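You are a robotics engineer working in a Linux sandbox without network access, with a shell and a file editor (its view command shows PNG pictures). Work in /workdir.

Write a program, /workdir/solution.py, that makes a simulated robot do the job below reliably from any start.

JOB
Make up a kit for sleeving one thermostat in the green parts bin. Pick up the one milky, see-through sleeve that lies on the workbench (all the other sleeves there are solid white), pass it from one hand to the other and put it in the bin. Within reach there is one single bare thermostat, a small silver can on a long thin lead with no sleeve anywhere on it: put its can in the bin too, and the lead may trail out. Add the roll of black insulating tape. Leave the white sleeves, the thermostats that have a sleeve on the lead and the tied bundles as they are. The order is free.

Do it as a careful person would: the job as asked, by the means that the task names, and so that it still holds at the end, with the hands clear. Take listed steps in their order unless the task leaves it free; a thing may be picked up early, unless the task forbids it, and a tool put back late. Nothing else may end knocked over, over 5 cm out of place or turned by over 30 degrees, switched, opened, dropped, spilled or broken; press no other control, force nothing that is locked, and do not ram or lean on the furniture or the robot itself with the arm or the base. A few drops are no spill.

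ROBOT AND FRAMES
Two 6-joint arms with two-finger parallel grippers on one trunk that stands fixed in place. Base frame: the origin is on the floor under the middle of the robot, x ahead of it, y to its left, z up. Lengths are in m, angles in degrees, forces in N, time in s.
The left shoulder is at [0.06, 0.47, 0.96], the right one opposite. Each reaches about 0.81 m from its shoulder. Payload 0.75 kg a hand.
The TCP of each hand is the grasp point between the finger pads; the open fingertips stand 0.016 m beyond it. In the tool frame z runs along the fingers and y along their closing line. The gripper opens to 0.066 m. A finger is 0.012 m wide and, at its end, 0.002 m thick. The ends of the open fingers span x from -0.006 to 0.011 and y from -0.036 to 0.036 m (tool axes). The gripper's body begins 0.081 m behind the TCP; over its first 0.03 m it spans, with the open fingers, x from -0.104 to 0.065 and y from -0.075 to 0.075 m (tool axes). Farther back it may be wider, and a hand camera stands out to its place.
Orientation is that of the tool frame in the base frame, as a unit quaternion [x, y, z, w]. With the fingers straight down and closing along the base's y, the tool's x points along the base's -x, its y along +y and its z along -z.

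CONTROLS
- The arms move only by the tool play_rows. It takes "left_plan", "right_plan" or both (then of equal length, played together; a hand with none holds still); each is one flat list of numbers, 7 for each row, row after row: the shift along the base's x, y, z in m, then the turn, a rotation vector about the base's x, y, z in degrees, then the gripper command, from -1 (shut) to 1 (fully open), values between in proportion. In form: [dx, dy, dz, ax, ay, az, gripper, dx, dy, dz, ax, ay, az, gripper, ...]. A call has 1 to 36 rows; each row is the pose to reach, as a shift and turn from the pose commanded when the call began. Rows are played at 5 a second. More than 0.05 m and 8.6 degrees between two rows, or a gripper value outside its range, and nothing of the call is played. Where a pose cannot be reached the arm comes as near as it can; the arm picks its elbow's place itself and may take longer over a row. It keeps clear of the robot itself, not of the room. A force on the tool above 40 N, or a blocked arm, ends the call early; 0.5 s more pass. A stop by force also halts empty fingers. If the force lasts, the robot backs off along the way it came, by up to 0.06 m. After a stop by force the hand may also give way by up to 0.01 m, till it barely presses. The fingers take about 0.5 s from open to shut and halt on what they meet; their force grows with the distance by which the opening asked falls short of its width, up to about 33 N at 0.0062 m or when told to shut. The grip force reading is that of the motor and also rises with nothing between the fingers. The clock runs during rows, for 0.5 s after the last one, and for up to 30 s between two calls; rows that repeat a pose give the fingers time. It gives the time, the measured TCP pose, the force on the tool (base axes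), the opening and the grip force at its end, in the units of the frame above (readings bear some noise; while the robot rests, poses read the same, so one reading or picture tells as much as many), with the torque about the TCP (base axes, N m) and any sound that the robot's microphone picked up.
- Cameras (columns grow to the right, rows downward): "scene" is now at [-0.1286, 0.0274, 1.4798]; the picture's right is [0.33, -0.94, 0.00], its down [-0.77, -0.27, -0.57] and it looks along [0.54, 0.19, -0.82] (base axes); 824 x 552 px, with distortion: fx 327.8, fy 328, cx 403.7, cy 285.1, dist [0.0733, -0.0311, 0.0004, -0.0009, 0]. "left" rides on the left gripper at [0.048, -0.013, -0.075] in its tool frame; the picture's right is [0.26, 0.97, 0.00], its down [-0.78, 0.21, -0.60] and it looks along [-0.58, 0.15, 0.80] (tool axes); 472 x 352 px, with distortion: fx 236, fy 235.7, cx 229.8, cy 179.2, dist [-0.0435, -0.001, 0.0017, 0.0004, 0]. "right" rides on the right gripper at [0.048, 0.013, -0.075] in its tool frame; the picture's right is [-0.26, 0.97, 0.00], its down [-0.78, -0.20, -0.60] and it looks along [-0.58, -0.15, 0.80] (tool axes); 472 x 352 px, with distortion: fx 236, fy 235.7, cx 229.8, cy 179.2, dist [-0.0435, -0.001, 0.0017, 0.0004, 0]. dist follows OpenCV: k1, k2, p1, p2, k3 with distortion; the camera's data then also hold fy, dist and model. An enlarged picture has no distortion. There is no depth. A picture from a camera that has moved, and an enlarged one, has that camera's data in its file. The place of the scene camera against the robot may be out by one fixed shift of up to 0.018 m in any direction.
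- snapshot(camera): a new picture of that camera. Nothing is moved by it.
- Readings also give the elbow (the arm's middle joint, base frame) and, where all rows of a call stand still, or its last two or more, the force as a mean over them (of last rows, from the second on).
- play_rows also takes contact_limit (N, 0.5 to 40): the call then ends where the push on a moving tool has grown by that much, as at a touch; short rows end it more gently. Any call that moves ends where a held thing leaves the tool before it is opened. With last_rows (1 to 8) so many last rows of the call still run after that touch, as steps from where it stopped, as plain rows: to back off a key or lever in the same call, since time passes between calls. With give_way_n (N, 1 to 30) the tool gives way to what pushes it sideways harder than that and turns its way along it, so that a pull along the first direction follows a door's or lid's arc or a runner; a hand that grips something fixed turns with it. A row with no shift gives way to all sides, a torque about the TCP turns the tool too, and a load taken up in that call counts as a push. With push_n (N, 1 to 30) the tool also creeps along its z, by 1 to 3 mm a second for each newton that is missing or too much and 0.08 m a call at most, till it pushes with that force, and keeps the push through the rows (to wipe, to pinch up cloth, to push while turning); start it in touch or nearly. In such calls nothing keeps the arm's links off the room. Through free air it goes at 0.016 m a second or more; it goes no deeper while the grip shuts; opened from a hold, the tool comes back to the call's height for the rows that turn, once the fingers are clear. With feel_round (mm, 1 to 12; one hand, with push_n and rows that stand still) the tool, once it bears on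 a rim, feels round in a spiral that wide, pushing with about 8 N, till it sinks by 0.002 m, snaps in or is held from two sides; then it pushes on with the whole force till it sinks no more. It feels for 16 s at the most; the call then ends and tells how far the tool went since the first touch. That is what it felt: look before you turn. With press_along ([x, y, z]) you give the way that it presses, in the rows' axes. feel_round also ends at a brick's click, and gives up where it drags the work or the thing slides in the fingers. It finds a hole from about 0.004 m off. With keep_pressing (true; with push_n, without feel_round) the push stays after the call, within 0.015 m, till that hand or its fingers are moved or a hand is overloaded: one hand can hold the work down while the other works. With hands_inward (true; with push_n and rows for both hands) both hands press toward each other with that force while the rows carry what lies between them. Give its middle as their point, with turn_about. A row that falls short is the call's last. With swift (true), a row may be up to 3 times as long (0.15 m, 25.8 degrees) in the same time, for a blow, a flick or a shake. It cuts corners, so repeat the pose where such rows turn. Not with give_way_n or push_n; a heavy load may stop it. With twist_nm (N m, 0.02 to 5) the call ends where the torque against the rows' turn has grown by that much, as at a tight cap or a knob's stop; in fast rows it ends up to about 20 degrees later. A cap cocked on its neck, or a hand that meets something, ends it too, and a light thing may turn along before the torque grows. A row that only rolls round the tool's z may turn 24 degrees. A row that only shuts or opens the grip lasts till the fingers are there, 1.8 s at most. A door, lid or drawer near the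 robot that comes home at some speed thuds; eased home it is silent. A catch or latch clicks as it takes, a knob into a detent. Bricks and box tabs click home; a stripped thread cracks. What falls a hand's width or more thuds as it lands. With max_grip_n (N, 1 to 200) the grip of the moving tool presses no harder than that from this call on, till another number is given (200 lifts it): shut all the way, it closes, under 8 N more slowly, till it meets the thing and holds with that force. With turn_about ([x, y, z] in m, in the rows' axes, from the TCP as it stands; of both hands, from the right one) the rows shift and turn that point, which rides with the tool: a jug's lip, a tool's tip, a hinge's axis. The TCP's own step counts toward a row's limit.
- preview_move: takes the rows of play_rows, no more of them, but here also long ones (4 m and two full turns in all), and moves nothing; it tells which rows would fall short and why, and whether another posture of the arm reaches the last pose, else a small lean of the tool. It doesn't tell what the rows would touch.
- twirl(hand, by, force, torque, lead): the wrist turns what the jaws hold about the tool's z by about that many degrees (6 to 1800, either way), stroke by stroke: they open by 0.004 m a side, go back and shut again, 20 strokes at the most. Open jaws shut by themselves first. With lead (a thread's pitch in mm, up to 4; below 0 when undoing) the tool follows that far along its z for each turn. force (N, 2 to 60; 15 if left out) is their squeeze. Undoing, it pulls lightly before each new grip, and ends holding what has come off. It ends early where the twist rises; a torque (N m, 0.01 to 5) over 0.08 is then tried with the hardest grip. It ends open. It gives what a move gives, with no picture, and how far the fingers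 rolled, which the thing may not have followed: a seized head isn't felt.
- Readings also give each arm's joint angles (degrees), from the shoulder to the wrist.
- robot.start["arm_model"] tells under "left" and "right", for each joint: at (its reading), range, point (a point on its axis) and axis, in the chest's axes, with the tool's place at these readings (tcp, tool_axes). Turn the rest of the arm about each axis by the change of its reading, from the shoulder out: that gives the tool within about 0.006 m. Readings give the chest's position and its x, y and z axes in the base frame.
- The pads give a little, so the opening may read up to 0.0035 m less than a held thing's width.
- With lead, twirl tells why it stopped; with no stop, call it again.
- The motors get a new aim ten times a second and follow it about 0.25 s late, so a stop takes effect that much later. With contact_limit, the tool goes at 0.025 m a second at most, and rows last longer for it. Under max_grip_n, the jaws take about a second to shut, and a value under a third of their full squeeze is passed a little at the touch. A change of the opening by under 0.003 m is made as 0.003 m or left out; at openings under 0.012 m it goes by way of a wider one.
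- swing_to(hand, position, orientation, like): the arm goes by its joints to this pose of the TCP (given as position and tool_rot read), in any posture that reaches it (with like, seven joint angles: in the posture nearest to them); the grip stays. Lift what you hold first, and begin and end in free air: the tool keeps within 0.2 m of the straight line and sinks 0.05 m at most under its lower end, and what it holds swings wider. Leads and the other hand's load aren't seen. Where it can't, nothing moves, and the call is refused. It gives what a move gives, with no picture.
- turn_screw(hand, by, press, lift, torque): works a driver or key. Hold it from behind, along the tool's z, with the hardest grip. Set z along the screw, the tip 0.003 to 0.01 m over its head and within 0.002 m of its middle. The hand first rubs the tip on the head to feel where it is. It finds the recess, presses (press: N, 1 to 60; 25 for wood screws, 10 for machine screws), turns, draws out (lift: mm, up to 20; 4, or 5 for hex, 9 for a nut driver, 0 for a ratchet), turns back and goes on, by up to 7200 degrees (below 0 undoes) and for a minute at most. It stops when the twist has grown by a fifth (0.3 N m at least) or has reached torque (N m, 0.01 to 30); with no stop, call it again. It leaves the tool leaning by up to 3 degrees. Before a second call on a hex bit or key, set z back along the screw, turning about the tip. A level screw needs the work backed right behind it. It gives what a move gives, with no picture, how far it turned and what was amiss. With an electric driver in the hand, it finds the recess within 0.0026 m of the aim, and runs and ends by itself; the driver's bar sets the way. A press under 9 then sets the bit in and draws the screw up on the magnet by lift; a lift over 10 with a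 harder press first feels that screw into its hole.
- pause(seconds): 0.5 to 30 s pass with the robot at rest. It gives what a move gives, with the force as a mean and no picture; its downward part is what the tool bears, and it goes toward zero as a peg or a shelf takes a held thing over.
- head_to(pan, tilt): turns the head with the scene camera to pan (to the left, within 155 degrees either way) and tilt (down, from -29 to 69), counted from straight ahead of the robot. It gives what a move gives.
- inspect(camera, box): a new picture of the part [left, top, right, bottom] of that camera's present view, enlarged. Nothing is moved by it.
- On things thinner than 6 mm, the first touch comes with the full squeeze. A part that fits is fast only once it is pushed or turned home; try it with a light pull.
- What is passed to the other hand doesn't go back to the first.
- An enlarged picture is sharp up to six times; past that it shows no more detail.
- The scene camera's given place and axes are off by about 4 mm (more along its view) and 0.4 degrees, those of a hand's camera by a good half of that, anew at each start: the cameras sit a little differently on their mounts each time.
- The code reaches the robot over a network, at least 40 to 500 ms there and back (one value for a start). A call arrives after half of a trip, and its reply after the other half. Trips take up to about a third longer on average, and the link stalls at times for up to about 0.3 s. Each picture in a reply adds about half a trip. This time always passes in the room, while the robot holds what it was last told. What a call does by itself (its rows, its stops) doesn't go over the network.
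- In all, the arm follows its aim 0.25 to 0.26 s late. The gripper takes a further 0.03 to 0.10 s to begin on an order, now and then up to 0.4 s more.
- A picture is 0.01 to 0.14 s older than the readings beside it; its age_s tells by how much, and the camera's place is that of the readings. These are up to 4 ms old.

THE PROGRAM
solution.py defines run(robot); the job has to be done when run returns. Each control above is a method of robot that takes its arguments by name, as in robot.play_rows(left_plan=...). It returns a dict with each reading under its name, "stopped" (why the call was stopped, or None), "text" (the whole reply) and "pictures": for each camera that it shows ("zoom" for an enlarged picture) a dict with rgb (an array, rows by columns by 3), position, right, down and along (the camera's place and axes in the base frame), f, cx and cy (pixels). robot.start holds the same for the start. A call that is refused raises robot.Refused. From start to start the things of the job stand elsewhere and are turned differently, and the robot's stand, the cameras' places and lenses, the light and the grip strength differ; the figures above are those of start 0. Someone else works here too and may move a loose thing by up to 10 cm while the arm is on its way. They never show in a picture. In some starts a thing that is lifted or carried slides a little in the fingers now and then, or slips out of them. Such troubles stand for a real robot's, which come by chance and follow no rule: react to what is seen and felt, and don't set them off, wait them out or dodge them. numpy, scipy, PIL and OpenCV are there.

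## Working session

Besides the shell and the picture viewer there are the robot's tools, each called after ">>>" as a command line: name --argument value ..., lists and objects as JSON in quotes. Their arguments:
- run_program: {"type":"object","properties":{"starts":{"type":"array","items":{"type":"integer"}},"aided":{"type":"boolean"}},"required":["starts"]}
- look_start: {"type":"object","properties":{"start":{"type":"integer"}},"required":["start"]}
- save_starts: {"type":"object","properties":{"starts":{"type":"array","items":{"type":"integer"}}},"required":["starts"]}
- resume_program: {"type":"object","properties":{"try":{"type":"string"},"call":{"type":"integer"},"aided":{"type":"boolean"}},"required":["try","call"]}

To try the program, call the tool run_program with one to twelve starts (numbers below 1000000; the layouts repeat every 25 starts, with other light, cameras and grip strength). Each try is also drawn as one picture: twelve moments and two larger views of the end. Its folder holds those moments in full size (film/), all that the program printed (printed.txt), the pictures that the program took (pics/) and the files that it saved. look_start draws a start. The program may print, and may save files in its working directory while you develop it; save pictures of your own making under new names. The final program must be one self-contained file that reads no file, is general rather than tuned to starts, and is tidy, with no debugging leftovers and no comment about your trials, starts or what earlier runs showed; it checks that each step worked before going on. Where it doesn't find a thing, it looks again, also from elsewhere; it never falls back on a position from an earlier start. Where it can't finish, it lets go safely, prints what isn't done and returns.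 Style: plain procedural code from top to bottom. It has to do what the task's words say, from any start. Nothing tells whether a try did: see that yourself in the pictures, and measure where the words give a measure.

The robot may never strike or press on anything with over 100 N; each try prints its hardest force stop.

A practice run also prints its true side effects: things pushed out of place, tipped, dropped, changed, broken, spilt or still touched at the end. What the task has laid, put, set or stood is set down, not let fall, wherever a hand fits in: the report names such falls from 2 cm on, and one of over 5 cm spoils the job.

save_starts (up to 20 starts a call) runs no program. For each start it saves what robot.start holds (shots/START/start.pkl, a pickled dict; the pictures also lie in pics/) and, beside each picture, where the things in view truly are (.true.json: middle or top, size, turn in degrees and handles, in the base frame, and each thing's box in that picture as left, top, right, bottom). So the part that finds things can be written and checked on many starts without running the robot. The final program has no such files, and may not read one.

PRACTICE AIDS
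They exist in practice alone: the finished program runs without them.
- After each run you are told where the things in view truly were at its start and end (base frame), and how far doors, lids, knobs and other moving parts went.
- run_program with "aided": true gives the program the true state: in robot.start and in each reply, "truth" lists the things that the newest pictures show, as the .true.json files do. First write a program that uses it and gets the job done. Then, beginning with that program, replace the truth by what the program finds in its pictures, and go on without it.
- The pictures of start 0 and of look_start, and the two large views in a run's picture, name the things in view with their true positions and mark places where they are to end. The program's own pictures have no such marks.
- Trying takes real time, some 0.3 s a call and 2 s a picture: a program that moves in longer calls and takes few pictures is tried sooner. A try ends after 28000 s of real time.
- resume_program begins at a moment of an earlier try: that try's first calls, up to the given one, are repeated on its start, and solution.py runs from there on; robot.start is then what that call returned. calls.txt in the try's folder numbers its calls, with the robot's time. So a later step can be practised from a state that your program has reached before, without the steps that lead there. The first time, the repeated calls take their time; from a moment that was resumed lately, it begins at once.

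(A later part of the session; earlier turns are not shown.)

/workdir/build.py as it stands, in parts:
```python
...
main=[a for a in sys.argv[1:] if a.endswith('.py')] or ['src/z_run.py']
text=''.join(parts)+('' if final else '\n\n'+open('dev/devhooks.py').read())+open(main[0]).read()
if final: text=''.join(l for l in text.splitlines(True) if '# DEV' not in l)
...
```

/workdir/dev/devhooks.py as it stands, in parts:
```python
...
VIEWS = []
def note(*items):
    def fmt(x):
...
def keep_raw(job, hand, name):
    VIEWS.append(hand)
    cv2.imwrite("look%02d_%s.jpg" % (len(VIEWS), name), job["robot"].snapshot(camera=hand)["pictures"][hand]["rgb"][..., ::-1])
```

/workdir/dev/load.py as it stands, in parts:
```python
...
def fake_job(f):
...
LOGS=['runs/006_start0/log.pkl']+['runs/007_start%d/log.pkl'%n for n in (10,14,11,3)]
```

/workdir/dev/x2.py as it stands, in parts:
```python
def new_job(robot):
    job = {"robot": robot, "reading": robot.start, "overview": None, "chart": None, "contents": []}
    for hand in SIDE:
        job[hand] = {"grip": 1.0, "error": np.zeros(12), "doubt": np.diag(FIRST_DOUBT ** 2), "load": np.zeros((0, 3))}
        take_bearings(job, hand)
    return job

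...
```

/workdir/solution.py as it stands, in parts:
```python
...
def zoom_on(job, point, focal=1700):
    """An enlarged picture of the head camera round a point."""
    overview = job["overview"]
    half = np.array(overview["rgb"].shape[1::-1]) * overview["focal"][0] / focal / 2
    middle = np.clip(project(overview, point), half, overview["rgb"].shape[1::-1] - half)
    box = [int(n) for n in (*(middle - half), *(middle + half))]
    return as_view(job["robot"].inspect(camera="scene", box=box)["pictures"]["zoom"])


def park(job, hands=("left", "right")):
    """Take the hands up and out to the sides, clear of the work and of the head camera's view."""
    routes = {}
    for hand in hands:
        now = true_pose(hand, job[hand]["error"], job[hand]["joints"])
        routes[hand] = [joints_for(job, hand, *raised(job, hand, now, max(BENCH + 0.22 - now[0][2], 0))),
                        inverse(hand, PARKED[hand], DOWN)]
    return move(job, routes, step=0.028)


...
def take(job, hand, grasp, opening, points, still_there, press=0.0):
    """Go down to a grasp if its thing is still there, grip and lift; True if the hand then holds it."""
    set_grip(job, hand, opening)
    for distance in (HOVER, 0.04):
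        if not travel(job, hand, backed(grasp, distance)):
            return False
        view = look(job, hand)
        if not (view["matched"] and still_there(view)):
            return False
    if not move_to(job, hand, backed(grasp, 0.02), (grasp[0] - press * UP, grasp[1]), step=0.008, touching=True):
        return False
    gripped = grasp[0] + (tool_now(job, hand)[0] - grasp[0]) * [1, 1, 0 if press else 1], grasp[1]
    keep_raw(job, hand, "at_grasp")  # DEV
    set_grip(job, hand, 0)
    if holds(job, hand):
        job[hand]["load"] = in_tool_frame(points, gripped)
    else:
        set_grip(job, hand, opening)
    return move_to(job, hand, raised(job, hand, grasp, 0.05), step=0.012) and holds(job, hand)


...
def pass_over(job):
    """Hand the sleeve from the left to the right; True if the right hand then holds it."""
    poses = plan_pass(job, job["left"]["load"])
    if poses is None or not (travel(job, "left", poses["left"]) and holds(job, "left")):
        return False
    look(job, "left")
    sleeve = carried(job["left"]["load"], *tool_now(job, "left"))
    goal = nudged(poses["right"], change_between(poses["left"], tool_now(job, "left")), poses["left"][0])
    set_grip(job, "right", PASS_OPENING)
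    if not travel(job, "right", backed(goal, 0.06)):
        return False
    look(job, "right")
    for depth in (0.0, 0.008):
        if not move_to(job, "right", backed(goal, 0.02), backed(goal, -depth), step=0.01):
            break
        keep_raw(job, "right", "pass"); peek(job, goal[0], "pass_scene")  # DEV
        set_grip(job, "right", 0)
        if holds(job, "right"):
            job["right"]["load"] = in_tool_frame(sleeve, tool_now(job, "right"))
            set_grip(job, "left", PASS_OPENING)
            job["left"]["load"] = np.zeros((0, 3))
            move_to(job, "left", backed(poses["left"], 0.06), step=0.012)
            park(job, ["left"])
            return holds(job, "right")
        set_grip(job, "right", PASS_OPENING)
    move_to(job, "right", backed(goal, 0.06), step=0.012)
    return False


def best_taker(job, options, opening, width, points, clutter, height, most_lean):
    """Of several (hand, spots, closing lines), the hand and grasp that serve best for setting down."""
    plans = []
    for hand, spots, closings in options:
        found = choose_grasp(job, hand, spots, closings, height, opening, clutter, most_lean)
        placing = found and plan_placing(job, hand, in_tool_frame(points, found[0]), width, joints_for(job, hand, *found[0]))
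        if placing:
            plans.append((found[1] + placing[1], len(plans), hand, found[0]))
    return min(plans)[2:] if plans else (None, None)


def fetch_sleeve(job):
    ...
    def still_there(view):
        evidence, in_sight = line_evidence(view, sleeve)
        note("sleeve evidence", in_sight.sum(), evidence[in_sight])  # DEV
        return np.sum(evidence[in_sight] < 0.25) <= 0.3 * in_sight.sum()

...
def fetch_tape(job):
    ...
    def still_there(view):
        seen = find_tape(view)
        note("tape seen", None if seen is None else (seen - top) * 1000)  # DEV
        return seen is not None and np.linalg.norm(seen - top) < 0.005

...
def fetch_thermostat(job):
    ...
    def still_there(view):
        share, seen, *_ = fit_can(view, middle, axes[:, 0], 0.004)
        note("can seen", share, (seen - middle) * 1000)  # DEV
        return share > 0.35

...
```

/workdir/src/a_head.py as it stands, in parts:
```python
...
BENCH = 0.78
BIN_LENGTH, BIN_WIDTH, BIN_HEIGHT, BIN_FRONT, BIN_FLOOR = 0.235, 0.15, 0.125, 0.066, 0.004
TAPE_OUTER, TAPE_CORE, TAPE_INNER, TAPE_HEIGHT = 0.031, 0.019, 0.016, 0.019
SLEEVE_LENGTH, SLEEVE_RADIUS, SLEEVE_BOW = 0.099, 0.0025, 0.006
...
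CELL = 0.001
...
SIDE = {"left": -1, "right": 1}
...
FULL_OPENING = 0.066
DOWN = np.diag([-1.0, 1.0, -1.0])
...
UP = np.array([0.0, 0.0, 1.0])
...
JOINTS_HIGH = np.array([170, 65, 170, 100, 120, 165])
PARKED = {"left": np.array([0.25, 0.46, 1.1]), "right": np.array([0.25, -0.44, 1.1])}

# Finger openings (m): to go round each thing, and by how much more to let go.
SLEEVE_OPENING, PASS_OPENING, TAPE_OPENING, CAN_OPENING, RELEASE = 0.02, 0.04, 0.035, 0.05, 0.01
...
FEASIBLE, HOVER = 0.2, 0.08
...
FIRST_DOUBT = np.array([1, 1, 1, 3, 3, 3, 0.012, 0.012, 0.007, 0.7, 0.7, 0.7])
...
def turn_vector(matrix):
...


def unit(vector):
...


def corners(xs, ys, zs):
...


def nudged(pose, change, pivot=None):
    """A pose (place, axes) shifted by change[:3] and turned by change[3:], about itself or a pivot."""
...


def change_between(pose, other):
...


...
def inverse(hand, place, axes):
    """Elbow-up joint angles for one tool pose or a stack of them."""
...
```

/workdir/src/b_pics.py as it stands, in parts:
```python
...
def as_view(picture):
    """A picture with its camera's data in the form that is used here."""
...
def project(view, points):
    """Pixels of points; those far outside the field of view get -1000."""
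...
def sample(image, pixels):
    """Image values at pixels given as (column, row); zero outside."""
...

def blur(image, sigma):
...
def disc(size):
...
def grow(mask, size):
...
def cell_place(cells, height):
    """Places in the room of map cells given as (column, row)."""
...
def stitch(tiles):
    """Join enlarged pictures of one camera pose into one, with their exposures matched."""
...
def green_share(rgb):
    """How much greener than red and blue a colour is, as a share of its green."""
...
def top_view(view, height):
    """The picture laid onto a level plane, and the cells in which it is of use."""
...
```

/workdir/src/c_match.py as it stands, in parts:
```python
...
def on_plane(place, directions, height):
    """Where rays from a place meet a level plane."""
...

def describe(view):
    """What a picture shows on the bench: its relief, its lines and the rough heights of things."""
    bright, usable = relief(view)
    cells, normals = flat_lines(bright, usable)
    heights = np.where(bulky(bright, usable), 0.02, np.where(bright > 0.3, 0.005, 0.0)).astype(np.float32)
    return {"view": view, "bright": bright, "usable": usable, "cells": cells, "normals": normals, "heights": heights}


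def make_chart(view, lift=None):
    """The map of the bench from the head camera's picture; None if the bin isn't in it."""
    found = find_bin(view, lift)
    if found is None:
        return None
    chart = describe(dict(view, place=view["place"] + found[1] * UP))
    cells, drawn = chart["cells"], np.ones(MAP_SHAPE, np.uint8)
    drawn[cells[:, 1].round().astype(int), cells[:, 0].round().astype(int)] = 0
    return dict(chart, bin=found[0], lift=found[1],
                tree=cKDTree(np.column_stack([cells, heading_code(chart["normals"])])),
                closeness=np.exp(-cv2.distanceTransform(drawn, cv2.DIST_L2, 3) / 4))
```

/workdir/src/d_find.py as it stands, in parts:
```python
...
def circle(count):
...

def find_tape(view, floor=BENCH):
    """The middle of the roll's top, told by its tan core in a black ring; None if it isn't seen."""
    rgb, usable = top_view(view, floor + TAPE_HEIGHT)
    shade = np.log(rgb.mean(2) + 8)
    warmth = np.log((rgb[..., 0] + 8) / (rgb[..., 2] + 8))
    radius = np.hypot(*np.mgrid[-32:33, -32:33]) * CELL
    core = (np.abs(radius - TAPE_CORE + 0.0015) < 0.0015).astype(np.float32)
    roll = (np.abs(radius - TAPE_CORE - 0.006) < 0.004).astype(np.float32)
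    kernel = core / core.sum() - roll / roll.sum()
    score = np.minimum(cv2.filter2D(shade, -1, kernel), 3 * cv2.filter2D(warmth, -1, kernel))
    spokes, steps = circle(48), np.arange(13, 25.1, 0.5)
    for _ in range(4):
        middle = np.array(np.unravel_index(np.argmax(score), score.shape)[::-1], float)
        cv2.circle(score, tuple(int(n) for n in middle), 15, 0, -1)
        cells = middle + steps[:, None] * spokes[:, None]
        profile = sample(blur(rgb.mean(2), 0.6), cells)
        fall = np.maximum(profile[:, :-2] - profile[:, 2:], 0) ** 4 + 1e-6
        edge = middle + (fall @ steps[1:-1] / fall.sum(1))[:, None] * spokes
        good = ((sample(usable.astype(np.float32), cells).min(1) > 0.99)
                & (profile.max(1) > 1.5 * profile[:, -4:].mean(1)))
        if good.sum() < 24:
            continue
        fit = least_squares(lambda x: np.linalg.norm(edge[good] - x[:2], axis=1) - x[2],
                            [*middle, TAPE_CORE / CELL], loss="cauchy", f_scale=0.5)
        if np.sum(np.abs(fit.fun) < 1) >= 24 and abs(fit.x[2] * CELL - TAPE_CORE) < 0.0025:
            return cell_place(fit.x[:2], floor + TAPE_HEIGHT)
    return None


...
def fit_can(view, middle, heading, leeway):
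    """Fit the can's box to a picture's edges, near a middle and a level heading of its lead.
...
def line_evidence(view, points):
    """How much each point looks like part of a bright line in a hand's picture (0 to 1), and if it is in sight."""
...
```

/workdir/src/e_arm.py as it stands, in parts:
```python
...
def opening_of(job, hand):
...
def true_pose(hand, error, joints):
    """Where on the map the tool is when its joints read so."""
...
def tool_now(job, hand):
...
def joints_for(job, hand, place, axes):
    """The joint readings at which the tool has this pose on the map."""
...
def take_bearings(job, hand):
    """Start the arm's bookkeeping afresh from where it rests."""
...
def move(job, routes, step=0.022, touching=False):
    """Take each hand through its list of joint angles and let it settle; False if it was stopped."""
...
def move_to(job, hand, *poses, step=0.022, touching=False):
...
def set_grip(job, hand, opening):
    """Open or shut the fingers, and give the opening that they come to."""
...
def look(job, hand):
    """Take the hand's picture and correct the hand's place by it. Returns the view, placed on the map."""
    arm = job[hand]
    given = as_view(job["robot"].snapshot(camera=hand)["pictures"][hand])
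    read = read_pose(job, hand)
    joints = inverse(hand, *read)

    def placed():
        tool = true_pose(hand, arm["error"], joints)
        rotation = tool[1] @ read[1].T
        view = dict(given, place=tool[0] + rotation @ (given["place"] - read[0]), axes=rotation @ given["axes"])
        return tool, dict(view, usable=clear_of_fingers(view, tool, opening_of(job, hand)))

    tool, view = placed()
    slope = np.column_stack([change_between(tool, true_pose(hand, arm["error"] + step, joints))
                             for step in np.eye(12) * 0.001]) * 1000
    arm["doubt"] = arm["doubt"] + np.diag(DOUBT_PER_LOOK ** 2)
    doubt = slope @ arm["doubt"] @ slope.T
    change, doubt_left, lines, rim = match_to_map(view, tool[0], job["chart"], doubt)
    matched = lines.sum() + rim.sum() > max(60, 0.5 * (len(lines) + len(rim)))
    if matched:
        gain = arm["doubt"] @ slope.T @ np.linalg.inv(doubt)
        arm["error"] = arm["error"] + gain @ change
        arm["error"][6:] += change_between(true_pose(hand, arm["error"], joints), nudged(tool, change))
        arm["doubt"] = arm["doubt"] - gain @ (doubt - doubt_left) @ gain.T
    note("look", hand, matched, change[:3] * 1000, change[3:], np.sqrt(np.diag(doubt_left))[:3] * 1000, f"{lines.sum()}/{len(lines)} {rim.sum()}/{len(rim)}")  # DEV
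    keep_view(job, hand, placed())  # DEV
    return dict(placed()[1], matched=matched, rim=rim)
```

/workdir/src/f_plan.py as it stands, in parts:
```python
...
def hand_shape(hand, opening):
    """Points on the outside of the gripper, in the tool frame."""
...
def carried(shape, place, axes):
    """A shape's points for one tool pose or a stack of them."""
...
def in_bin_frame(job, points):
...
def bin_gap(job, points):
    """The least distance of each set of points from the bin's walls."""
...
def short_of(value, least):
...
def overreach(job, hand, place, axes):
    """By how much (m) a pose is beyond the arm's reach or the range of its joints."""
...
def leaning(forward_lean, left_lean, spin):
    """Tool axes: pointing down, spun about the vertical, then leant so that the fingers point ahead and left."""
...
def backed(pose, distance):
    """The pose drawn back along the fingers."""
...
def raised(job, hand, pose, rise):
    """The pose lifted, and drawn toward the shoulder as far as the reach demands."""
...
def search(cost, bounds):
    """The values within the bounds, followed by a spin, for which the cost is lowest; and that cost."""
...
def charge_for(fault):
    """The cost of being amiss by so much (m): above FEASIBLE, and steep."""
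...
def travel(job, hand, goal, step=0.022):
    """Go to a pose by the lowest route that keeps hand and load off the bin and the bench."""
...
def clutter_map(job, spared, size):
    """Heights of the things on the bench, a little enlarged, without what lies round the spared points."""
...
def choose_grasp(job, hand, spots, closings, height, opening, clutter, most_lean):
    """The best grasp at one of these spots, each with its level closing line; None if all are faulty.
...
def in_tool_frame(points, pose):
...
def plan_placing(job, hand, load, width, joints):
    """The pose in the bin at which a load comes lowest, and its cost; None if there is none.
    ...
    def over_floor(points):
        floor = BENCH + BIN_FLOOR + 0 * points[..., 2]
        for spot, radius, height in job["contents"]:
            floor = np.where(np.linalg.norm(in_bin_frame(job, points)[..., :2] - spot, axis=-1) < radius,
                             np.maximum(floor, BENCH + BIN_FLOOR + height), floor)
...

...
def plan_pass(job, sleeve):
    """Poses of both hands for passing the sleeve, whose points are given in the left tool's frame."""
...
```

```bash
cd /workdir && cp -r src /tmp/src_backup1 && python3 - <<'EOF'
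def sub(path, old, new, count=1):
    s=open(path).read()
    assert s.count(old)>=1, (path, old)
    open(path,'w').write(s.replace(old,new,count))

sub('src/a_head.py','''PARKED = {''','''RIGHT_CAMERA, RIGHT_CLEAR_SIGHT = np.array([0.048, 0.013, -0.075]), np.array([-0.28, -0.075, 0.957])
PARKED = {''')
sub('src/e_arm.py','''    matched = lines.sum() + rim.sum() > max(60, 0.5 * (len(lines) + len(rim)))
''','''    matched = lines.sum() + rim.sum() > max(60, 0.5 * (len(lines) + len(rim))) and np.sum(~rim) < 20 + 0.25 * len(rim)
''')
sub('src/e_arm.py','''matched=matched, rim=rim)''','''matched=matched)''')
open('src/f_plan.py','a').write('''

def plan_peep(job):
    """A pose from which the right hand's camera sees the bin's floor past the fingers."""
    middle, axes = job["chart"]["bin"]
    target, shape = middle + axes @ [-0.04, 0, 0], hand_shape("right", FULL_OPENING)

    def pose_of(x):
        tool = leaning(*x[3:])
        return middle + x[:3].T @ axes.T - tool @ RIGHT_CAMERA, tool

    def cost(x):
        pose = pose_of(x)
        eye = pose[0] + pose[1] @ RIGHT_CAMERA
        aside = np.linalg.norm(unit(target - eye) - pose[1] @ RIGHT_CLEAR_SIGHT, axis=-1)
        fault = overreach(job, "right", *pose) + short_of(bin_gap(job, carried(shape, *pose)), 0.04)
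        return 0.1 * aside + 0.3 * np.linalg.norm((target - eye)[:, :2], axis=-1) + charge_for(fault)

    values, least = search(cost, [(-0.25, 0), (-0.15, 0.05), (0.28, 0.33), (-10, 50), (-10, 50)])
    note("peep", least, values * [1000, 1000, 1000, 1, 1, 1])  # DEV
    return pose_of(values)
''')
open('src/d_find.py','a').write('''

def floor_picture(view, bin_pose):
    """The bin's floor in a hand's picture, cell by cell, as log colours against its own green; and where it shows."""
    xs, ys = (np.arange(0.005 - size / 2, size / 2 - 0.005, CELL) for size in (BIN_LENGTH, BIN_WIDTH))
    points = np.reshape(corners(xs, ys, [BIN_FLOOR + 0.003]), (len(xs), len(ys), 3))
    pixels = project(view, bin_pose[0] + points @ bin_pose[1].T)
    rgb, usable = sample(blur(view["rgb"], 0.7), pixels), sample(view["usable"].astype(np.float32), pixels) > 0.99
    green = usable & (green_share(rgb) > 0.2)
    colours = np.log(rgb + 15)
    return colours - (np.median(colours[green], 0) if green.any() else 0), usable


def new_area(before, after, breadth):
    """The area (m2) of the floor that is covered by something new and at least so broad."""
    beyond = np.maximum(after[0] - cv2.dilate(before[0], disc(7)), cv2.erode(before[0], disc(7)) - after[0])
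    changed = ((beyond.max(2) > 0.2) & before[1] & after[1]).astype(np.uint8)
    changed = cv2.morphologyEx(cv2.morphologyEx(changed, cv2.MORPH_CLOSE, disc(3)), cv2.MORPH_OPEN, disc(round(breadth / CELL)))
    keep_floor(before, after, changed)  # DEV
    return changed.sum() * CELL ** 2
''')
open('dev/devhooks.py','a').write('''
def keep_floor(before, after, changed):
    VIEWS.append("floor")
    ims = [np.clip(np.exp(p[0]) * [60, 120, 60] * p[1][..., None], 0, 255)[::-1, ::-1, ::-1] for p in (before, after)]
    ims.append(np.dstack([changed[::-1, ::-1] * 255.] * 3))
    cv2.imwrite("look%02d_floor.jpg" % len(VIEWS), np.hstack(ims).astype("u1"))
''')
EOF
cat > src/g_steps.py <<'EOF'


# ---------------------------------------------------------------- looking over the bench

def zoom_on(job, point, focal=1700):
    """An enlarged picture of the head camera round a point."""
    overview = job["overview"]
    half = np.array(overview["rgb"].shape[1::-1]) * overview["focal"][0] / focal / 2
    middle = np.clip(project(overview, point), half, overview["rgb"].shape[1::-1] - half)
    box = [int(n) for n in (*(middle - half), *(middle + half))]
    return as_view(job["robot"].inspect(camera="scene", box=box)["pictures"]["zoom"])


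def park(job, hands=("left", "right")):
    """Take the hands up and out to the sides, clear of the work and of the head camera's view."""
    routes = {}
    for hand in hands:
        now = true_pose(hand, job[hand]["error"], job[hand]["joints"])
        if np.linalg.norm(now[0] - PARKED[hand]) > 0.05:
            rises = np.arange(0.04, BENCH + 0.26 - now[0][2], 0.04)
            routes[hand] = [joints_for(job, hand, *raised(job, hand, now, rise)) for rise in rises]
            routes[hand].append(inverse(hand, PARKED[hand], DOWN))
    return not routes or move(job, routes, step=0.028)


def survey(job, head_poses=HEAD_POSES):
    """Map the bench with the empty hands out of the way; False if the bin isn't seen from any head pose."""
    park(job, [hand for hand in SIDE if not holds(job, hand)])
    for pan, tilt in head_poses:
        if job["head"] != (pan, tilt):
            job["reading"], job["head"] = job["robot"].head_to(pan=pan, tilt=tilt), (pan, tilt)
            job["overview"] = as_view(job["robot"].snapshot(camera="scene")["pictures"]["scene"])
        tiles = [zoom_on(job, np.array([x, y, BENCH])) for x, y in TILE_MIDDLES]
        chart = make_chart(stitch(tiles), job["chart"] and job["chart"]["lift"])
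        if chart is not None:
            job["chart"] = chart
            keep_chart(job)  # DEV
            return True
    return False


def look_from(job, hand, offset, angles):
    """The hand's view from a place beside the bin, given with the tool's leans and spin."""
    set_grip(job, hand, FULL_OPENING)
    travel(job, hand, (job["chart"]["bin"][0] + offset, leaning(*np.array(angles, float))))
    return look(job, hand)


def calibrate(job, hand):
    """Find out where a hand truly is; True if two of its pictures fit the map."""
    fitted = 0
    for offset, angles in LOOKOUTS[hand]:
        fitted += look_from(job, hand, offset, angles)["matched"]
        if fitted == 2:
            break
    return fitted == 2


def locate(job, finder):
    """What a finder makes of the map, or failing that of the hands' views; None if it finds nothing."""
    found = finder(job["chart"])
    for hand in SIDE:
        if found is None:
            for offset, angles in LOOKOUTS[hand]:
                view = look_from(job, hand, offset, angles)
                found = finder(describe(view)) if view["matched"] else None
                note("locate", finder.__name__, hand, found is not None)  # DEV
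                if found is not None:
                    break
            park(job, [hand])
    return found


def peep(job):
    """The picture of the bin's floor as the right hand sees it from above."""
    park(job, ["left"])
    set_grip(job, "right", FULL_OPENING)
    travel(job, "right", plan_peep(job))
    return floor_picture(look(job, "right"), job["chart"]["bin"])


# ---------------------------------------------------------------- taking, passing and setting down

def holds(job, hand):
    return job[hand]["grip"] == -1 and opening_of(job, hand) > 0.0007


def let_go(job, hand, opening):
    set_grip(job, hand, opening)
    job[hand]["load"] = NO_LOAD


def take(job, hand, grasp, opening, points, still_there, press=0.0):
    """Go down to a grasp if its thing is still there, grip and lift; True if the hand then holds it."""
    park(job, [other for other in SIDE if other != hand])
    set_grip(job, hand, opening)
    for distance in (HOVER, 0.04):
        if not travel(job, hand, backed(grasp, distance)):
            return False
        view = look(job, hand)
        if not (view["matched"] and still_there(view)):
            return False
    if not move_to(job, hand, backed(grasp, 0.02), (grasp[0] - press * UP, grasp[1]), step=0.008, touching=True):
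        return False
    gripped = grasp[0] + (tool_now(job, hand)[0] - grasp[0]) * [1, 1, 0 if press else 1], grasp[1]
    keep_raw(job, hand, "at_grasp")  # DEV
    set_grip(job, hand, 0)
    job[hand].update(load=in_tool_frame(points, gripped), rest=grasp)
    if not holds(job, hand):
        let_go(job, hand, opening)
    move_to(job, hand, raised(job, hand, grasp, 0.05), step=0.012)
    return holds(job, hand)


def lower_into_bin(job, hand):
    """Carry what the hand holds to its place in the bin; the poses of the way in, or None if it didn't get there."""
    arm = job[hand]
    plan = plan_placing(job, hand, arm["load"], opening_of(job, hand), arm["joints"])
    if plan is None:
        return None
    rise = BENCH + BIN_HEIGHT + 0.02 - carried(arm["load"], *plan[0])[:, 2].min()
    way_in = [raised(job, hand, plan[0], part) for part in np.linspace(rise, 0, 6)]
    if not (travel(job, hand, way_in[0]) and holds(job, hand) and look(job, hand)["matched"]):
        return None
    if move_to(job, hand, *way_in, step=0.012) and holds(job, hand):
        return way_in
    move_to(job, hand, *[pose for pose in way_in[::-1] if pose[0][2] > tool_now(job, hand)[0][2]] or way_in[:1], step=0.015)
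    return None


def set_down(job, hand, size, height):
    """Put what the hand holds in the bin, where it takes up this radius and height; True if it was let go there."""
    for _ in range(3):
        way_in = lower_into_bin(job, hand)
        if way_in is not None:
            job["contents"].append((in_bin_frame(job, carried(job[hand]["load"], *way_in[-1])).mean(0)[:2], size, height))
            keep_raw(job, hand, "in_bin")  # DEV
            let_go(job, hand, opening_of(job, hand) + RELEASE + 0.002)
            move_to(job, hand, *way_in[-2::-1], step=0.015)
            return True
        if not (holds(job, hand) and travel(job, hand, raised(job, hand, job[hand]["rest"], 0.05))):
            break
        survey(job)
    return False


def lay_back(job, hand):
    """Put what the hand still holds down on the bench again."""
    rest = job[hand]["rest"]
    travel(job, hand, raised(job, hand, rest, 0.05))
    move_to(job, hand, rest, step=0.008, touching=True)
    let_go(job, hand, opening_of(job, hand) + RELEASE + 0.002)
    move_to(job, hand, raised(job, hand, rest, 0.05), step=0.012)


def pass_over(job):
    """Hand the sleeve from the left to the right; True if the right hand then holds it."""
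    poses = plan_pass(job, job["left"]["load"])
    if poses is None or not (travel(job, "left", poses["left"]) and holds(job, "left")):
        return False
    look(job, "left")
    sleeve = carried(job["left"]["load"], *tool_now(job, "left"))
    goal = nudged(poses["right"], change_between(poses["left"], tool_now(job, "left")), poses["left"][0])
    set_grip(job, "right", PASS_OPENING)
    if not (travel(job, "right", backed(goal, 0.06)) and holds(job, "left")):
        return False
    look(job, "right")
    for depth in (0.0, 0.008):
        if not (move_to(job, "right", backed(goal, 0.02), backed(goal, -depth), step=0.01) and holds(job, "left")):
            break
        keep_raw(job, "right", "pass")  # DEV
        set_grip(job, "right", 0)
        if holds(job, "right"):
            lowest = np.vstack([sleeve, carried(hand_shape("right", PASS_OPENING), *goal)])[:, 2].min()
            job["right"].update(load=in_tool_frame(sleeve, tool_now(job, "right")),
                                rest=(goal[0] + (BENCH + 0.02 - lowest) * UP, goal[1]))
            job["passed"] = True
            let_go(job, "left", PASS_OPENING)
            move_to(job, "left", backed(poses["left"], 0.06), step=0.012)
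            park(job, ["left"])
            return holds(job, "right")
        set_grip(job, "right", PASS_OPENING)
    move_to(job, "right", backed(goal, 0.06), step=0.012)
    park(job, ["right"])
    return False


def best_taker(job, options, opening, width, points, clutter, height, most_lean):
    """Of several (hand, spots, closing lines), the hand and grasp that serve best for setting down."""
    plans = []
    for hand, spots, closings in options:
        found = choose_grasp(job, hand, spots, closings, height, opening, clutter, most_lean)
        placing = found and plan_placing(job, hand, in_tool_frame(points, found[0]), width, joints_for(job, hand, *found[0]))
        if placing:
            plans.append((found[1] + placing[1], len(plans), hand, found[0]))
    return min(plans)[2:] if plans else (None, None)


def fetch_sleeve(job, sleeve):
    """Take the sleeve near one end, pass it over and set it down. Once passed, it is the right hand's."""
    ends = np.array([5, 5, 35, 35])
    closings = np.cross(UP, unit(sleeve[ends + 2] - sleeve[ends - 2])) * np.array([[1], [-1], [1], [-1]])
    clutter = clutter_map(job, sleeve, 0.005)

    def still_there(view):
        evidence, in_sight = line_evidence(view, sleeve)
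        note("sleeve evidence", in_sight.sum(), evidence[in_sight])  # DEV
        return np.sum(evidence[in_sight] < 0.25) <= 0.3 * in_sight.sum()

    for hand in ("right", "left") if job["passed"] else ("left",):
        found = choose_grasp(job, hand, sleeve[ends], closings, 0.0, SLEEVE_OPENING, clutter, 44)
        if found is not None:
            return (take(job, hand, found[0], SLEEVE_OPENING, sleeve, still_there, press=0.004)
                    and (hand == "right" or pass_over(job)) and set_down(job, "right", 0.07, 2 * SLEEVE_RADIUS))
    return False


def fetch_tape(job, top):
    """Take the roll by its wall and set it down."""
    outward = np.column_stack([circle(36), np.zeros(36)])
    points = top + np.vstack([TAPE_OUTER * outward[::3], TAPE_OUTER * outward[::3] - TAPE_HEIGHT * UP])
    sight = top - job["chart"]["view"]["place"]
    clutter = clutter_map(job, [top, top - sight * TAPE_HEIGHT / sight[2]], TAPE_OUTER + 0.004)
    spots = top + 0.0215 * outward - 0.006 * UP
    hand, grasp = best_taker(job, [(hand, spots, flip * outward) for hand in SIDE for flip in (1, -1)],
                             TAPE_OPENING, TAPE_OUTER - TAPE_INNER, points, clutter, 0.005, 24)

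    def still_there(view):
        seen = find_tape({"view": view})
        note("tape seen", None if seen is None else (seen - top) * 1000)  # DEV
        return seen is not None and np.linalg.norm(seen - top) < 0.005

    return (hand is not None and take(job, hand, grasp, TAPE_OPENING, points, still_there)
            and set_down(job, hand, TAPE_OUTER + 0.012, TAPE_HEIGHT))


def fetch_thermostat(job, found):
    """Take the can by its two ends and set it down; the lead trails."""
    middle, axes, size, lead = found
    points = middle + np.array(corners(*np.outer(size, [-0.5, 0.5]))) @ axes.T
    eye = job["chart"]["view"]["place"]
    clutter = clutter_map(job, np.vstack([on_plane(eye, points - eye, BENCH), points, lead[:50:3]]), 0.008)
    hand, grasp = best_taker(job, [(hand, middle[None], flip * axes[None, :, 1]) for hand in SIDE for flip in (1, -1)],
                             size[1] + 0.02, size[1], points, clutter, 0.004, 52)

    def still_there(view):
        share, seen, *_ = fit_can(view, middle, axes[:, 0], 0.004)
        note("can seen", share, (seen - middle) * 1000)  # DEV
        return share > 0.35

    return (hand is not None and take(job, hand, grasp, size[1] + 0.02, points, still_there)
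            and set_down(job, hand, 0.03, size[2]))
EOF
cat > src/z_run.py <<'EOF'


# ---------------------------------------------------------------- the job

# Each thing's finder and fetcher, and how broad (m) it is at least. The thermostat
# comes last, so that no hand has to work beside its trailing lead.
KIT = {"tape": (find_tape, fetch_tape, 0.007),
       "milky sleeve": (find_sleeve, fetch_sleeve, 0.003),
       "bare thermostat": (find_thermostat, fetch_thermostat, 0.006)}


def new_job(robot):
    job = {"robot": robot, "reading": robot.start, "head": None, "overview": None, "chart": None,
           "contents": [], "passed": False, "done": []}
    for hand in SIDE:
        job[hand] = {"grip": 1.0, "load": NO_LOAD, "rest": None,
                     "error": np.zeros(12), "doubt": np.diag(FIRST_DOUBT ** 2)}
        take_bearings(job, hand)
    return job


def empty_hands(job):
    for hand in SIDE:
        if holds(job, hand):
            lay_back(job, hand)
        job[hand]["load"] = NO_LOAD


def make_up_kit(job):
    """Fetch one thing after the other; each counts once it has left the bench and shows in the bin."""
    if not (survey(job) and calibrate(job, "left") and park(job) and calibrate(job, "right")):
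        return
    floor, tries = peep(job), dict.fromkeys(KIT, 0)
    while True:
        waiting = [name for name in KIT if name not in job["done"] and tries[name] < MOST_TRIES]
        if not waiting:
            return
        name = min(waiting, key=lambda name: tries[name] // 3)
        finder, fetch, breadth = KIT[name]
        tries[name] += 1
        note("=====", name, tries[name], job["reading"]["clock"])  # DEV
        found = locate(job, finder)
        fetched = found is not None and fetch(job, found)
        empty_hands(job)
        survey(job, HEAD_POSES if found is not None else np.roll(HEAD_POSES, -tries[name], 0).tolist())
        if fetched or finder(job["chart"]) is None:
            before, floor = floor, peep(job)
            area = new_area(before, floor, breadth)
            note("area", area * 1e6, fetched)  # DEV
            if area > 0.00006 and finder(job["chart"]) is None:
                job["done"].append(name)
        print(name[-4:], fetched, name in job["done"], round(job["reading"]["clock"]), end=" | ")  # DEV


def run(robot):
    job = new_job(robot)
    try:
        make_up_kit(job)
    except robot.Refused as refusal:
        print("The robot refused a call:", refusal)
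        for hand in SIDE:
            take_bearings(job, hand)
    empty_hands(job)
    park(job)
    for name in KIT:
        if name not in job["done"]:
            print(f"Not done: the {name} isn't known to be in the bin.")
    if not job["passed"]:
        print("Not done: the sleeve wasn't passed from one hand to the other.")
EOF
python3 - <<'EOF'
def sub(path, old, new, count=1):
    s=open(path).read()
    assert s.count(old)>=1, (path, old)
    open(path,'w').write(s.replace(old,new,count))
sub('/workdir/src/a_head.py','''# Finger openings''','''NO_LOAD = np.zeros((0, 3))

# Where to look from: the head's pan and tilt, the middles of its enlarged pictures, and for
# each hand some places (from the bin's middle) with the tool's leans and spin.
HEAD_POSES = [(6, 45), (30, 52), (-18, 38)]
TILE_MIDDLES = [(0.46, 0.27), (0.46, -0.08), (0.74, 0.3), (0.74, -0.09)]
LOOKOUTS = {"left": [([-0.18, 0.18, 0.22], (5, 0, 0)), ([-0.14, 0.14, 0.2], (15, -10, -50)),
                     ([-0.06, 0.22, 0.2], (20, -10, 0)), ([-0.1, 0.24, 0.2], (10, -10, -120))],
            "right": [([-0.22, -0.1, 0.27], (12, 12, 30)), ([-0.16, 0.03, 0.23], (15, 28, 70)),
                      ([-0.17, -0.05, 0.22], (5, 15, 130))]}
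MOST_TRIES = 6

# Finger openings''')
sub('/workdir/src/a_head.py','''165])
RIGHT_CAMERA''','''165])
RIGHT_CAMERA''')
sub('/workdir/src/a_head.py','''1.1])}

NO_LOAD''','''1.1])}
NO_LOAD''')
sub('/workdir/src/d_find.py','''def find_tape(view, floor=BENCH):
    """The middle of the roll's top, told by its tan core in a black ring; None if it isn't seen."""
    rgb, usable = top_view(view, floor + TAPE_HEIGHT)
''','''def find_tape(chart):
    """The middle of the roll's top on the bench, told by its tan core in a black ring; None if it isn't seen."""
    rgb, usable = top_view(chart["view"], BENCH + TAPE_HEIGHT)
    usable &= ~grow(green_share(blur(rgb, 1)) > 0.22, 3)
''')
sub('/workdir/src/d_find.py','''        if np.sum(np.abs(fit.fun) < 1) >= 24 and abs(fit.x[2] * CELL - TAPE_CORE) < 0.0025:
            return cell_place(fit.x[:2], floor + TAPE_HEIGHT)
''','''        top = cell_place(fit.x[:2], BENCH + TAPE_HEIGHT)
        if (np.sum(np.abs(fit.fun) < 1) >= 24 and abs(fit.x[2] * CELL - TAPE_CORE) < 0.0025
                and not over_bin(chart["bin"], top)):
            return top
''')
sub('/workdir/src/d_find.py','''    usable &= ~grow(green_share(blur(rgb, 1)) > 0.22, 3)
''','')
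sub('/workdir/src/d_find.py','''def find_tape''','''def over_bin(bin_pose, point):
    return np.all(np.abs((point - bin_pose[0]) @ bin_pose[1])[:2] < [BIN_LENGTH / 2, BIN_WIDTH / 2])


def find_tape''')
sub('/workdir/src/c_match.py','def describe(view):','def describe(view, bin_pose):')
sub('/workdir/src/c_match.py','''    return {"view": view, "bright": bright, "usable": usable, "cells": cells, "normals": normals, "heights": heights}''',
'''    return {"view": view, "bin": bin_pose, "bright": bright, "usable": usable,
            "cells": cells, "normals": normals, "heights": heights}''')
sub('/workdir/src/c_match.py','found[1] * UP))','found[1] * UP), found[0])')
sub('/workdir/src/c_match.py','dict(chart, bin=found[0], lift','dict(chart, lift')
sub('/workdir/src/g_steps.py','finder(describe(view))','finder(describe(view, job["chart"]["bin"]))')
sub('/workdir/src/g_steps.py','find_tape({"view": view})','find_tape(dict(job["chart"], view=view))')
open('/workdir/dev/devhooks.py','a').write('''
def keep_chart(job):
    VIEWS.append("chart")
    ch = job["chart"]
    cv2.imwrite("look%02d_chart.jpg" % len(VIEWS), np.clip(top_view(ch["view"], BENCH)[0][200:, 100:750, ::-1], 0, 255).astype("u1"))
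    v = ch["view"]
    pickle.dump(dict(v, rgb=cv2.imencode(".png", np.clip(v["rgb"] * 200, 0, 65535).astype("u2") >> 7 << 7)[1], lift=ch["lift"], usable=np.packbits(v["usable"]), errors={h: job[h]["error"] for h in SIDE}), open("chart%02d.pkl" % len(VIEWS), "wb"))
    note("chart -> %02d" % len(VIEWS), ch["bin"][0], turn_vector(ch["bin"][1])[2], ch["lift"])
''')
EOF
cd /workdir && python3 build.py && cat > dev/t11.py <<'EOF'
exec(open('dev/load.py').read())
for f in LOGS:
    job=fake_job(f);job['contents']=[];print(f)
    t=time.time();p=plan_peep(job);print(p[0],joints_for(job,'right',*p),time.time()-t)
    for h in SIDE:
        print(h,[round(float(overreach(job,h,job['chart']['bin'][0]+o,leaning(*np.array(a,float)))),3) for o,a in LOOKOUTS[h]],[round(float(bin_gap(job,carried(hand_shape(h,.066),job['chart']['bin'][0]+o,leaning(*np.array(a,float))))),3) for o,a in LOOKOUTS[h]])
    print(find_tape(job['chart']))
EOF
python3 dev/t11.py
```

```text
1430 lines
runs/006_start0/log.pkl
peep 0.004 [ -50.06    -8.25   280.206   14.169   13.357 -121.002]
[ 0.512 -0.031  0.973] [ 43.172  46.523  36.12    0.047  77.884 164.172] 0.5661396980285645
left [0.0, 0.0, 0.0, 0.0] [0.075, 0.053, 0.074, 0.074]
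right [0.0, 0.0, 0.0] [0.058, 0.053, 0.053]
[0.451 0.147 0.799]
runs/007_start10/log.pkl
peep 0.011 [ -66.087  -26.359  280.474   16.22    18.19  -115.441]
[ 0.497 -0.006  0.972] [ 45.752  47.35   36.045   1.094  72.258 161.084] 0.5368747711181641
left [0.0, 0.0, 0.0, 0.0] [0.075, 0.053, 0.074, 0.074]
right [0.0, 0.0, 0.0] [0.058, 0.053, 0.053]
[0.435 0.202 0.799]
runs/007_start14/log.pkl
peep 0.0 [ -40.05    -0.03   286.403   16.496    3.822 -151.884]
[ 0.508 -0.087  0.98 ] [  43.745   44.792   37.415   -8.612   83.201 -164.447] 0.42670488357543945
left [0.0, 0.0, 0.0, 0.0] [0.075, 0.053, 0.074, 0.074]
right [0.0, 0.0, 0.0] [0.058, 0.053, 0.053]
[0.459 0.075 0.799]
runs/007_start11/log.pkl
peep 0.0 [-40.276   0.053 296.315  16.287  -4.529 179.348]
[ 0.526 -0.103  0.99 ] [  43.042   43.199   38.436  -14.369   89.382 -137.286] 0.3331465721130371
left [0.0, 0.0, 0.0, 0.0] [0.075, 0.053, 0.074, 0.074]
right [0.0, 0.0, 0.0] [0.058, 0.053, 0.053]
[0.474 0.059 0.799]
runs/007_start3/log.pkl
peep 0.012 [ -72.729  -22.037  281.041   18.622   16.367 -119.955]
[ 0.555 -0.073  0.972] [ 40.313  47.127  36.484   0.442  71.601 160.221] 0.5039796829223633
left [0.0, 0.0, 0.0, 0.0] [0.075, 0.053, 0.074, 0.074]
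right [0.0, 0.0, 0.0] [0.058, 0.053, 0.053]
[0.52  0.118 0.799]
```

>>> run_program --starts '[0]'

```text
start 0: the program ran to its end; ended at 421 s after 170 calls; force stops 0; side effects: lead was pushed out of place; lead was pushed out of place; picture: runs/014_start0/film.png
truly, at the start (base frame, m): milky sleeve middle [0.524, 0.14, 0.782], turned -90.0 degrees; green parts bin middle [0.58, -0.02, 0.842], turned -90.0 degrees; thermostat middle [0.617, 0.164, 0.789], turned -104.0 degrees; insulating tape middle [0.456, 0.133, 0.789], turned -114.0 degrees; half-sleeved thermostat middle [0.402, 0.071, 0.789], turned 4.0 degrees; sleeved thermostat middle [0.438, 0.227, 0.789], turned -102.0 degrees; lead wire middle [0.39, 0.303, 0.782]; half-fitted sleeve middle [0.382, 0.313, 0.782], turned 84.0 degrees; sleeved thermostat middle [0.472, 0.243, 0.789], turned -82.0 degrees; sleeved thermostat middle [0.463, 0.286, 0.789], turned -76.0 degrees; fitted sleeve middle [0.491, 0.225, 0.785], turned 5.0 degrees; sleeved thermostat middle [0.489, 0.272, 0.789], turned -130.0 degrees; sleeved thermostat middle [0.451, 0.33, 0.789], turned -90.0 degrees; fitted sleeve middle [0.526, 0.253, 0.785], turned 12.0 degrees; fitted sleeve middle [0.537, 0.248, 0.788], turned -20.0 degrees; fitted sleeve middle [0.517, 0.29, 0.785], turned 0.0 degrees
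truly, at the end (base frame, m): milky sleeve middle [0.551, 0.006, 0.786], turned 134.0 degrees; green parts bin middle [0.58, -0.02, 0.842], turned -90.0 degrees; thermostat middle [0.551, -0.078, 0.806], turned -178.0 degrees; insulating tape middle [0.53, -0.05, 0.793], turned -140.0 degrees; wide sleeve bundle middle [0.428, -0.328, 0.809], turned -90.0 degrees; half-fitted sleeve middle [0.382, 0.313, 0.782], turned 84.0 degrees; lead wire middle [0.39, 0.303, 0.782]; sleeved thermostat middle [0.451, 0.33, 0.789], turned -90.0 degrees; sleeved thermostat middle [0.463, 0.286, 0.789], turned -76.0 degrees; sleeve middle [0.52, 0.483, 0.782], turned -44.0 degrees; sleeve middle [0.524, 0.462, 0.782], turned 132.0 degrees; sleeve middle [0.518, 0.389, 0.782], turned -157.0 degrees; fitted sleeve middle [0.504, 0.322, 0.785], turned -13.0 degrees; sleeved thermostat middle [0.442, 0.228, 0.79], turned -100.0 degrees; sleeve middle [0.547, 0.482, 0.784], turned -40.0 degrees; sleeve middle [0.547, 0.518, 0.782], turned 168.0 degrees
tape True True 113 | eeve True False 214 | eeve False False 221 | eeve False False 234 | stat True True 302 | eeve False False 416 | eeve False False 416 | eeve False False 416 | Not done: the milky sleeve isn't known to be in the bin.
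```

```bash
cd /workdir && grep -v "^move\|^travel\|^   ->\|^grip\|^sleeve ev" runs/014_start0/notes.txt | cut -c1-170 | head -120; ls runs/014_start0 | tr '\n' ' '
```

```text
chart -> 01 [ 0.578 -0.007  0.78 ] -0.03885 -0.006256
look left True [-5.5  7.3  0.7] [ 0.51   0.7   -0.617] [4.1 5.9 4.7] 385/446 0/0
look left True [0.3 9.1 1.1] [-1.4 -0.5 -0.3] [2.1 2.  2. ] 403/432 297/297
look right True [ 5.2 10.2  6.8] [ 0.7 -2.9 -0.3] [3.9 5.8 4.2] 162/311 372/372
look right True [-11.1  14.4  -6.6] [-1.9 -0.2 -0.6] [1.6 1.4 2.1] 344/408 254/254
peep 0.006054 [-53.8 -14.1 280.3   8.5  18.8 -94.7]
look right False [ 2.2 -6.6  0.2] [-0.685 -0.141 -0.3  ] [2.1 1.3 2.9] 29/278 142/149
===== tape 1 49.9
grasp left [6 0 0] 0.0001967 0 0
placing left 0.03617 [-48.9   5.8  62.1  33.6  -7.9 -47.9] low 15 mean 41
grasp left [17  0  0] 0.001127 0 0
placing left 0.04034 [-53.   20.7  63.6  39.2   1.9  91.9] low 10 mean 37
grasp right [ 18 -24  12] 0.4441 0.04251 0.006986
grasp right [ 17  24 -12] 0.4555 0.04342 0.009273
look left True [ 0.3 -0.4 -1.5] [-0.039 -0.059 -0.107] [1.3 1.5 1.9] 324/468 105/105
tape seen [1.9 1.  0. ]
look left True [ 0.207 -0.1   -0.23 ] [ 0.01  -0.041  0.117] [1.3 1.4 1.8] 182/303 79/79
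tape seen [1.6 0.9 0. ]
placing left 0.03474 [-45.7 -10.8  60.3  33.3 -13.6 -52.6] low 14 mean 40
look left True [-0.249  0.006  0.702] [ 0.222  0.333 -0.018] [1.1 0.9 0.7] 56/81 301/301
chart -> 12 [ 0.578 -0.007  0.78 ] -0.03983 -0.006256
peep 0.005832 [-55.2 -12.  280.1   8.8  18.3 -94.8]
look right False [ 1.5 -6.7  0.6] [-0.728  0.003 -0.292] [2.4 1.5 3.4] 22/281 140/148
area 4505 True
===== milky sleeve 1 113.4
grasp left [ 0 -4  0] 0.001696 0 0
look left True [1.1 0.7 0.4] [-0.214 -0.178 -0.154] [1.2 1.2 1. ] 503/516 22/22
look left True [ 0.221  0.293 -0.036] [-0.051  0.048 -0.131] [1.  0.9 1.4] 228/228 27/27
pass -1 0.00836 [  -1.3    0.9   20.8  -29.9  -36.8 -143.8]
pass 1 0.02493 [-18.6  38.4  45.4  13.2 -63.2 -41.6]
look left True [ 0.703 -0.643  0.526] [-0.307  0.064  0.103] [1.4 2.2 1.3] 38/97 231/231
look right True [-3.3 -1.4 -4.9] [-0.523  0.67   0.697] [0.8 3.7 1.3] 129/163 57/57
placing right 0.02542 [-51.9  43.6  48.5  18.3  23.1 122.7] low 0 mean 30
look right True [0.7 0.3 1.1] [ 0.193 -0.041 -0.348] [2.8 2.2 2. ] 46/106 179/179
chart -> 23 [ 0.578 -0.007  0.78 ] -0.05099 -0.006256
peep 0.003822 [ -48.7   -8.8  281.    14.5   12.9 -124. ]
look right True [ 2.2 -6.2 -0.1] [-0.788 -0.357 -0.071] [1.2 0.9 0.7] 175/463 279/279
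area 6859 True
===== milky sleeve 2 214.1
grasp right [  1  44 -12] 1.884 0.3229 0.023
grasp left [  3  44 -12] 5.331 1.013 0.02039
chart -> 26 [ 0.578 -0.007  0.78 ] -0.04672 -0.006256
===== milky sleeve 3 221.2
grasp right [  1  44 -12] 1.877 0.3215 0.023
grasp left [  3  44 -12] 5.343 1.016 0.02039
chart -> 27 [ 0.578 -0.007  0.78 ] -0.04716 -0.006256
peep 0.004187 [ -51.1   -8.2  280.9   13.6   14.2 -117.2]
look right True [ 0.634 -0.167  0.01 ] [ 0.023 -0.107  0.089] [1.1 1.1 0.7] 117/365 236/236
area 14 False
===== bare thermostat 1 234.2
[ 0.984 -0.09   0.78 ] ahead 0.77 around 0.40 244 thin 0.52 share 0.60 score 51
[ 0.983 -0.09   0.78 ] ahead 0.91 around 0.42 243 thin 0.52 share 0.62 score 51
[0.637 0.177 0.78 ] ahead 1.00 around 0.09 285 thin 0.89 share 0.75 score 156
grasp left [  0 -16   0] 0.003656 0 0
placing left 0.05 [-49.5  -0.2  63.7  30.4 -11.3 -49.1] low 35 mean 48
grasp left [ 0 16  0] 0.006338 0 0
placing left 0.0547 [ -83.3    1.7   64.5   28.8   -4.2 -181.3] low 40 mean 50
grasp right [  0 -44 -12] 1.901 0.3358 0
grasp right [ 0 52 12] 1.881 0.3273 0.01027
look left True [-0.2  0.2 -1. ] [ 0.239 -0.189  0.183] [1.9 1.7 0.6] 359/403 89/89
can seen 0.6572 [2. 1. 0.]
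look left True [-0.025 -0.605 -0.389] [ 0.251 -0.071  0.122] [1.9 1.2 0.4] 509/542 73/73
can seen 0.6176 [2. 0. 0.]
placing left 0.04213 [-35.4 -46.2  54.   28.9 -31.3 -87.5] low 24 mean 40
look left True [-2.  -0.   0.8] [-0.227  0.039 -0.06 ] [1.5 1.9 1.1] 0/12 275/275
chart -> 35 [ 0.578 -0.007  0.78 ] 0.01812 -0.006255
peep 0.004211 [ -48.   -10.9  280.4   14.1   13.7 -122.2]
look right True [-0.365  0.226 -0.177] [ 0.096 -0.12   0.002] [1.5 1.2 0.9] 131/363 116/116
area 588 True
[ 0.984 -0.09   0.78 ] ahead 0.77 around 0.41 263 thin 0.50 share 0.61 score 51
[ 0.983 -0.09   0.78 ] ahead 0.91 around 0.42 262 thin 0.50 share 0.63 score 52
===== milky sleeve 4 302.5
look left True [-2.  -0.2  0.1] [ 0.377  0.1   -0.273] [1.9 2.5 2.1] 471/550 72/72
locate find_sleeve left True
grasp right [  0 -40 -12] 2.545 0.4646 0
grasp left [ 0 -8  0] 0.001853 0 0
look left True [ 1.8  0.6 -0. ] [-0.047 -0.311  0.1  ] [1.7 1.4 1.9] 355/432 0/0
look left True [ 0.262  0.198 -0.397] [ 0.079 -0.131  0.064] [1.5 0.9 1.6] 474/487 0/0
pass -1 0.009057 [  -3.2   -0.    22.4  -30.   -41.2 -147.3]
pass 1 0.02643 [-43.8  40.3  28.7 -22.2 -33.7 -53.2]
look left False [ 0.446 -0.566  0.907] [-0.457 -0.03  -0.226] [1.4 2.5 1.4] 36/244 159/159
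look right False [-0.776  0.854  0.287] [0.258 0.013 0.527] [2.3 3.2 2.7] 153/307 0/0
chart -> 46 [ 0.578 -0.007  0.78 ] 0.01317 -0.006255
===== milky sleeve 5 416
grasp right [  1  44 -12] 0.5937 0.06804 0.01516
grasp left [  3  28 -12] 3.937 0.7343 0.023
chart -> 47 [ 0.578 -0.007  0.78 ] 0.01365 -0.006254
===== milky sleeve 6 416
grasp right [  0 -44  12] 0.5915 0.06995 0.009878
grasp left [  3  28 -12] 3.932 0.7334 0.023
chart -> 48 [ 0.578 -0.007  0.78 ] 0.01851 -0.006254
calls.txt chart01.pkl chart12.pkl chart23.pkl chart26.pkl chart27.pkl chart35.pkl chart46.pkl chart47.pkl chart48.pkl film film.png look01_chart.jpg look02.jpg look03.jpg look04.jpg look05.jpg look06.jpg look07.jpg look08.jpg look09_at_grasp.jpg look10.jpg look11_in_bin.jpg look12_chart.jpg look13.jpg look14_floor.jpg look15.jpg look16.jpg look17_at_grasp.jpg look18.jpg look19.jpg look20_pass.jpg look21.jpg look22_in_bin.jpg look23_chart.jpg look24.jpg look25_floor.jpg look26_chart.jpg look27_chart.jpg look28.jpg look29_floor.jpg look30.jpg look31.jpg look32_at_grasp.jpg look33.jpg look34_in_bin.jpg look35_chart.jpg look36.jpg look37_floor.jpg look38.jpg look39.jpg look40.jpg look41_at_grasp.jpg look42.jpg look43.jpg look44_pass.jpg look45_pass.jpg look46_chart.jpg look47_chart.jpg look48_chart.jpg notes.txt pics printed.txt solution.py 
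```

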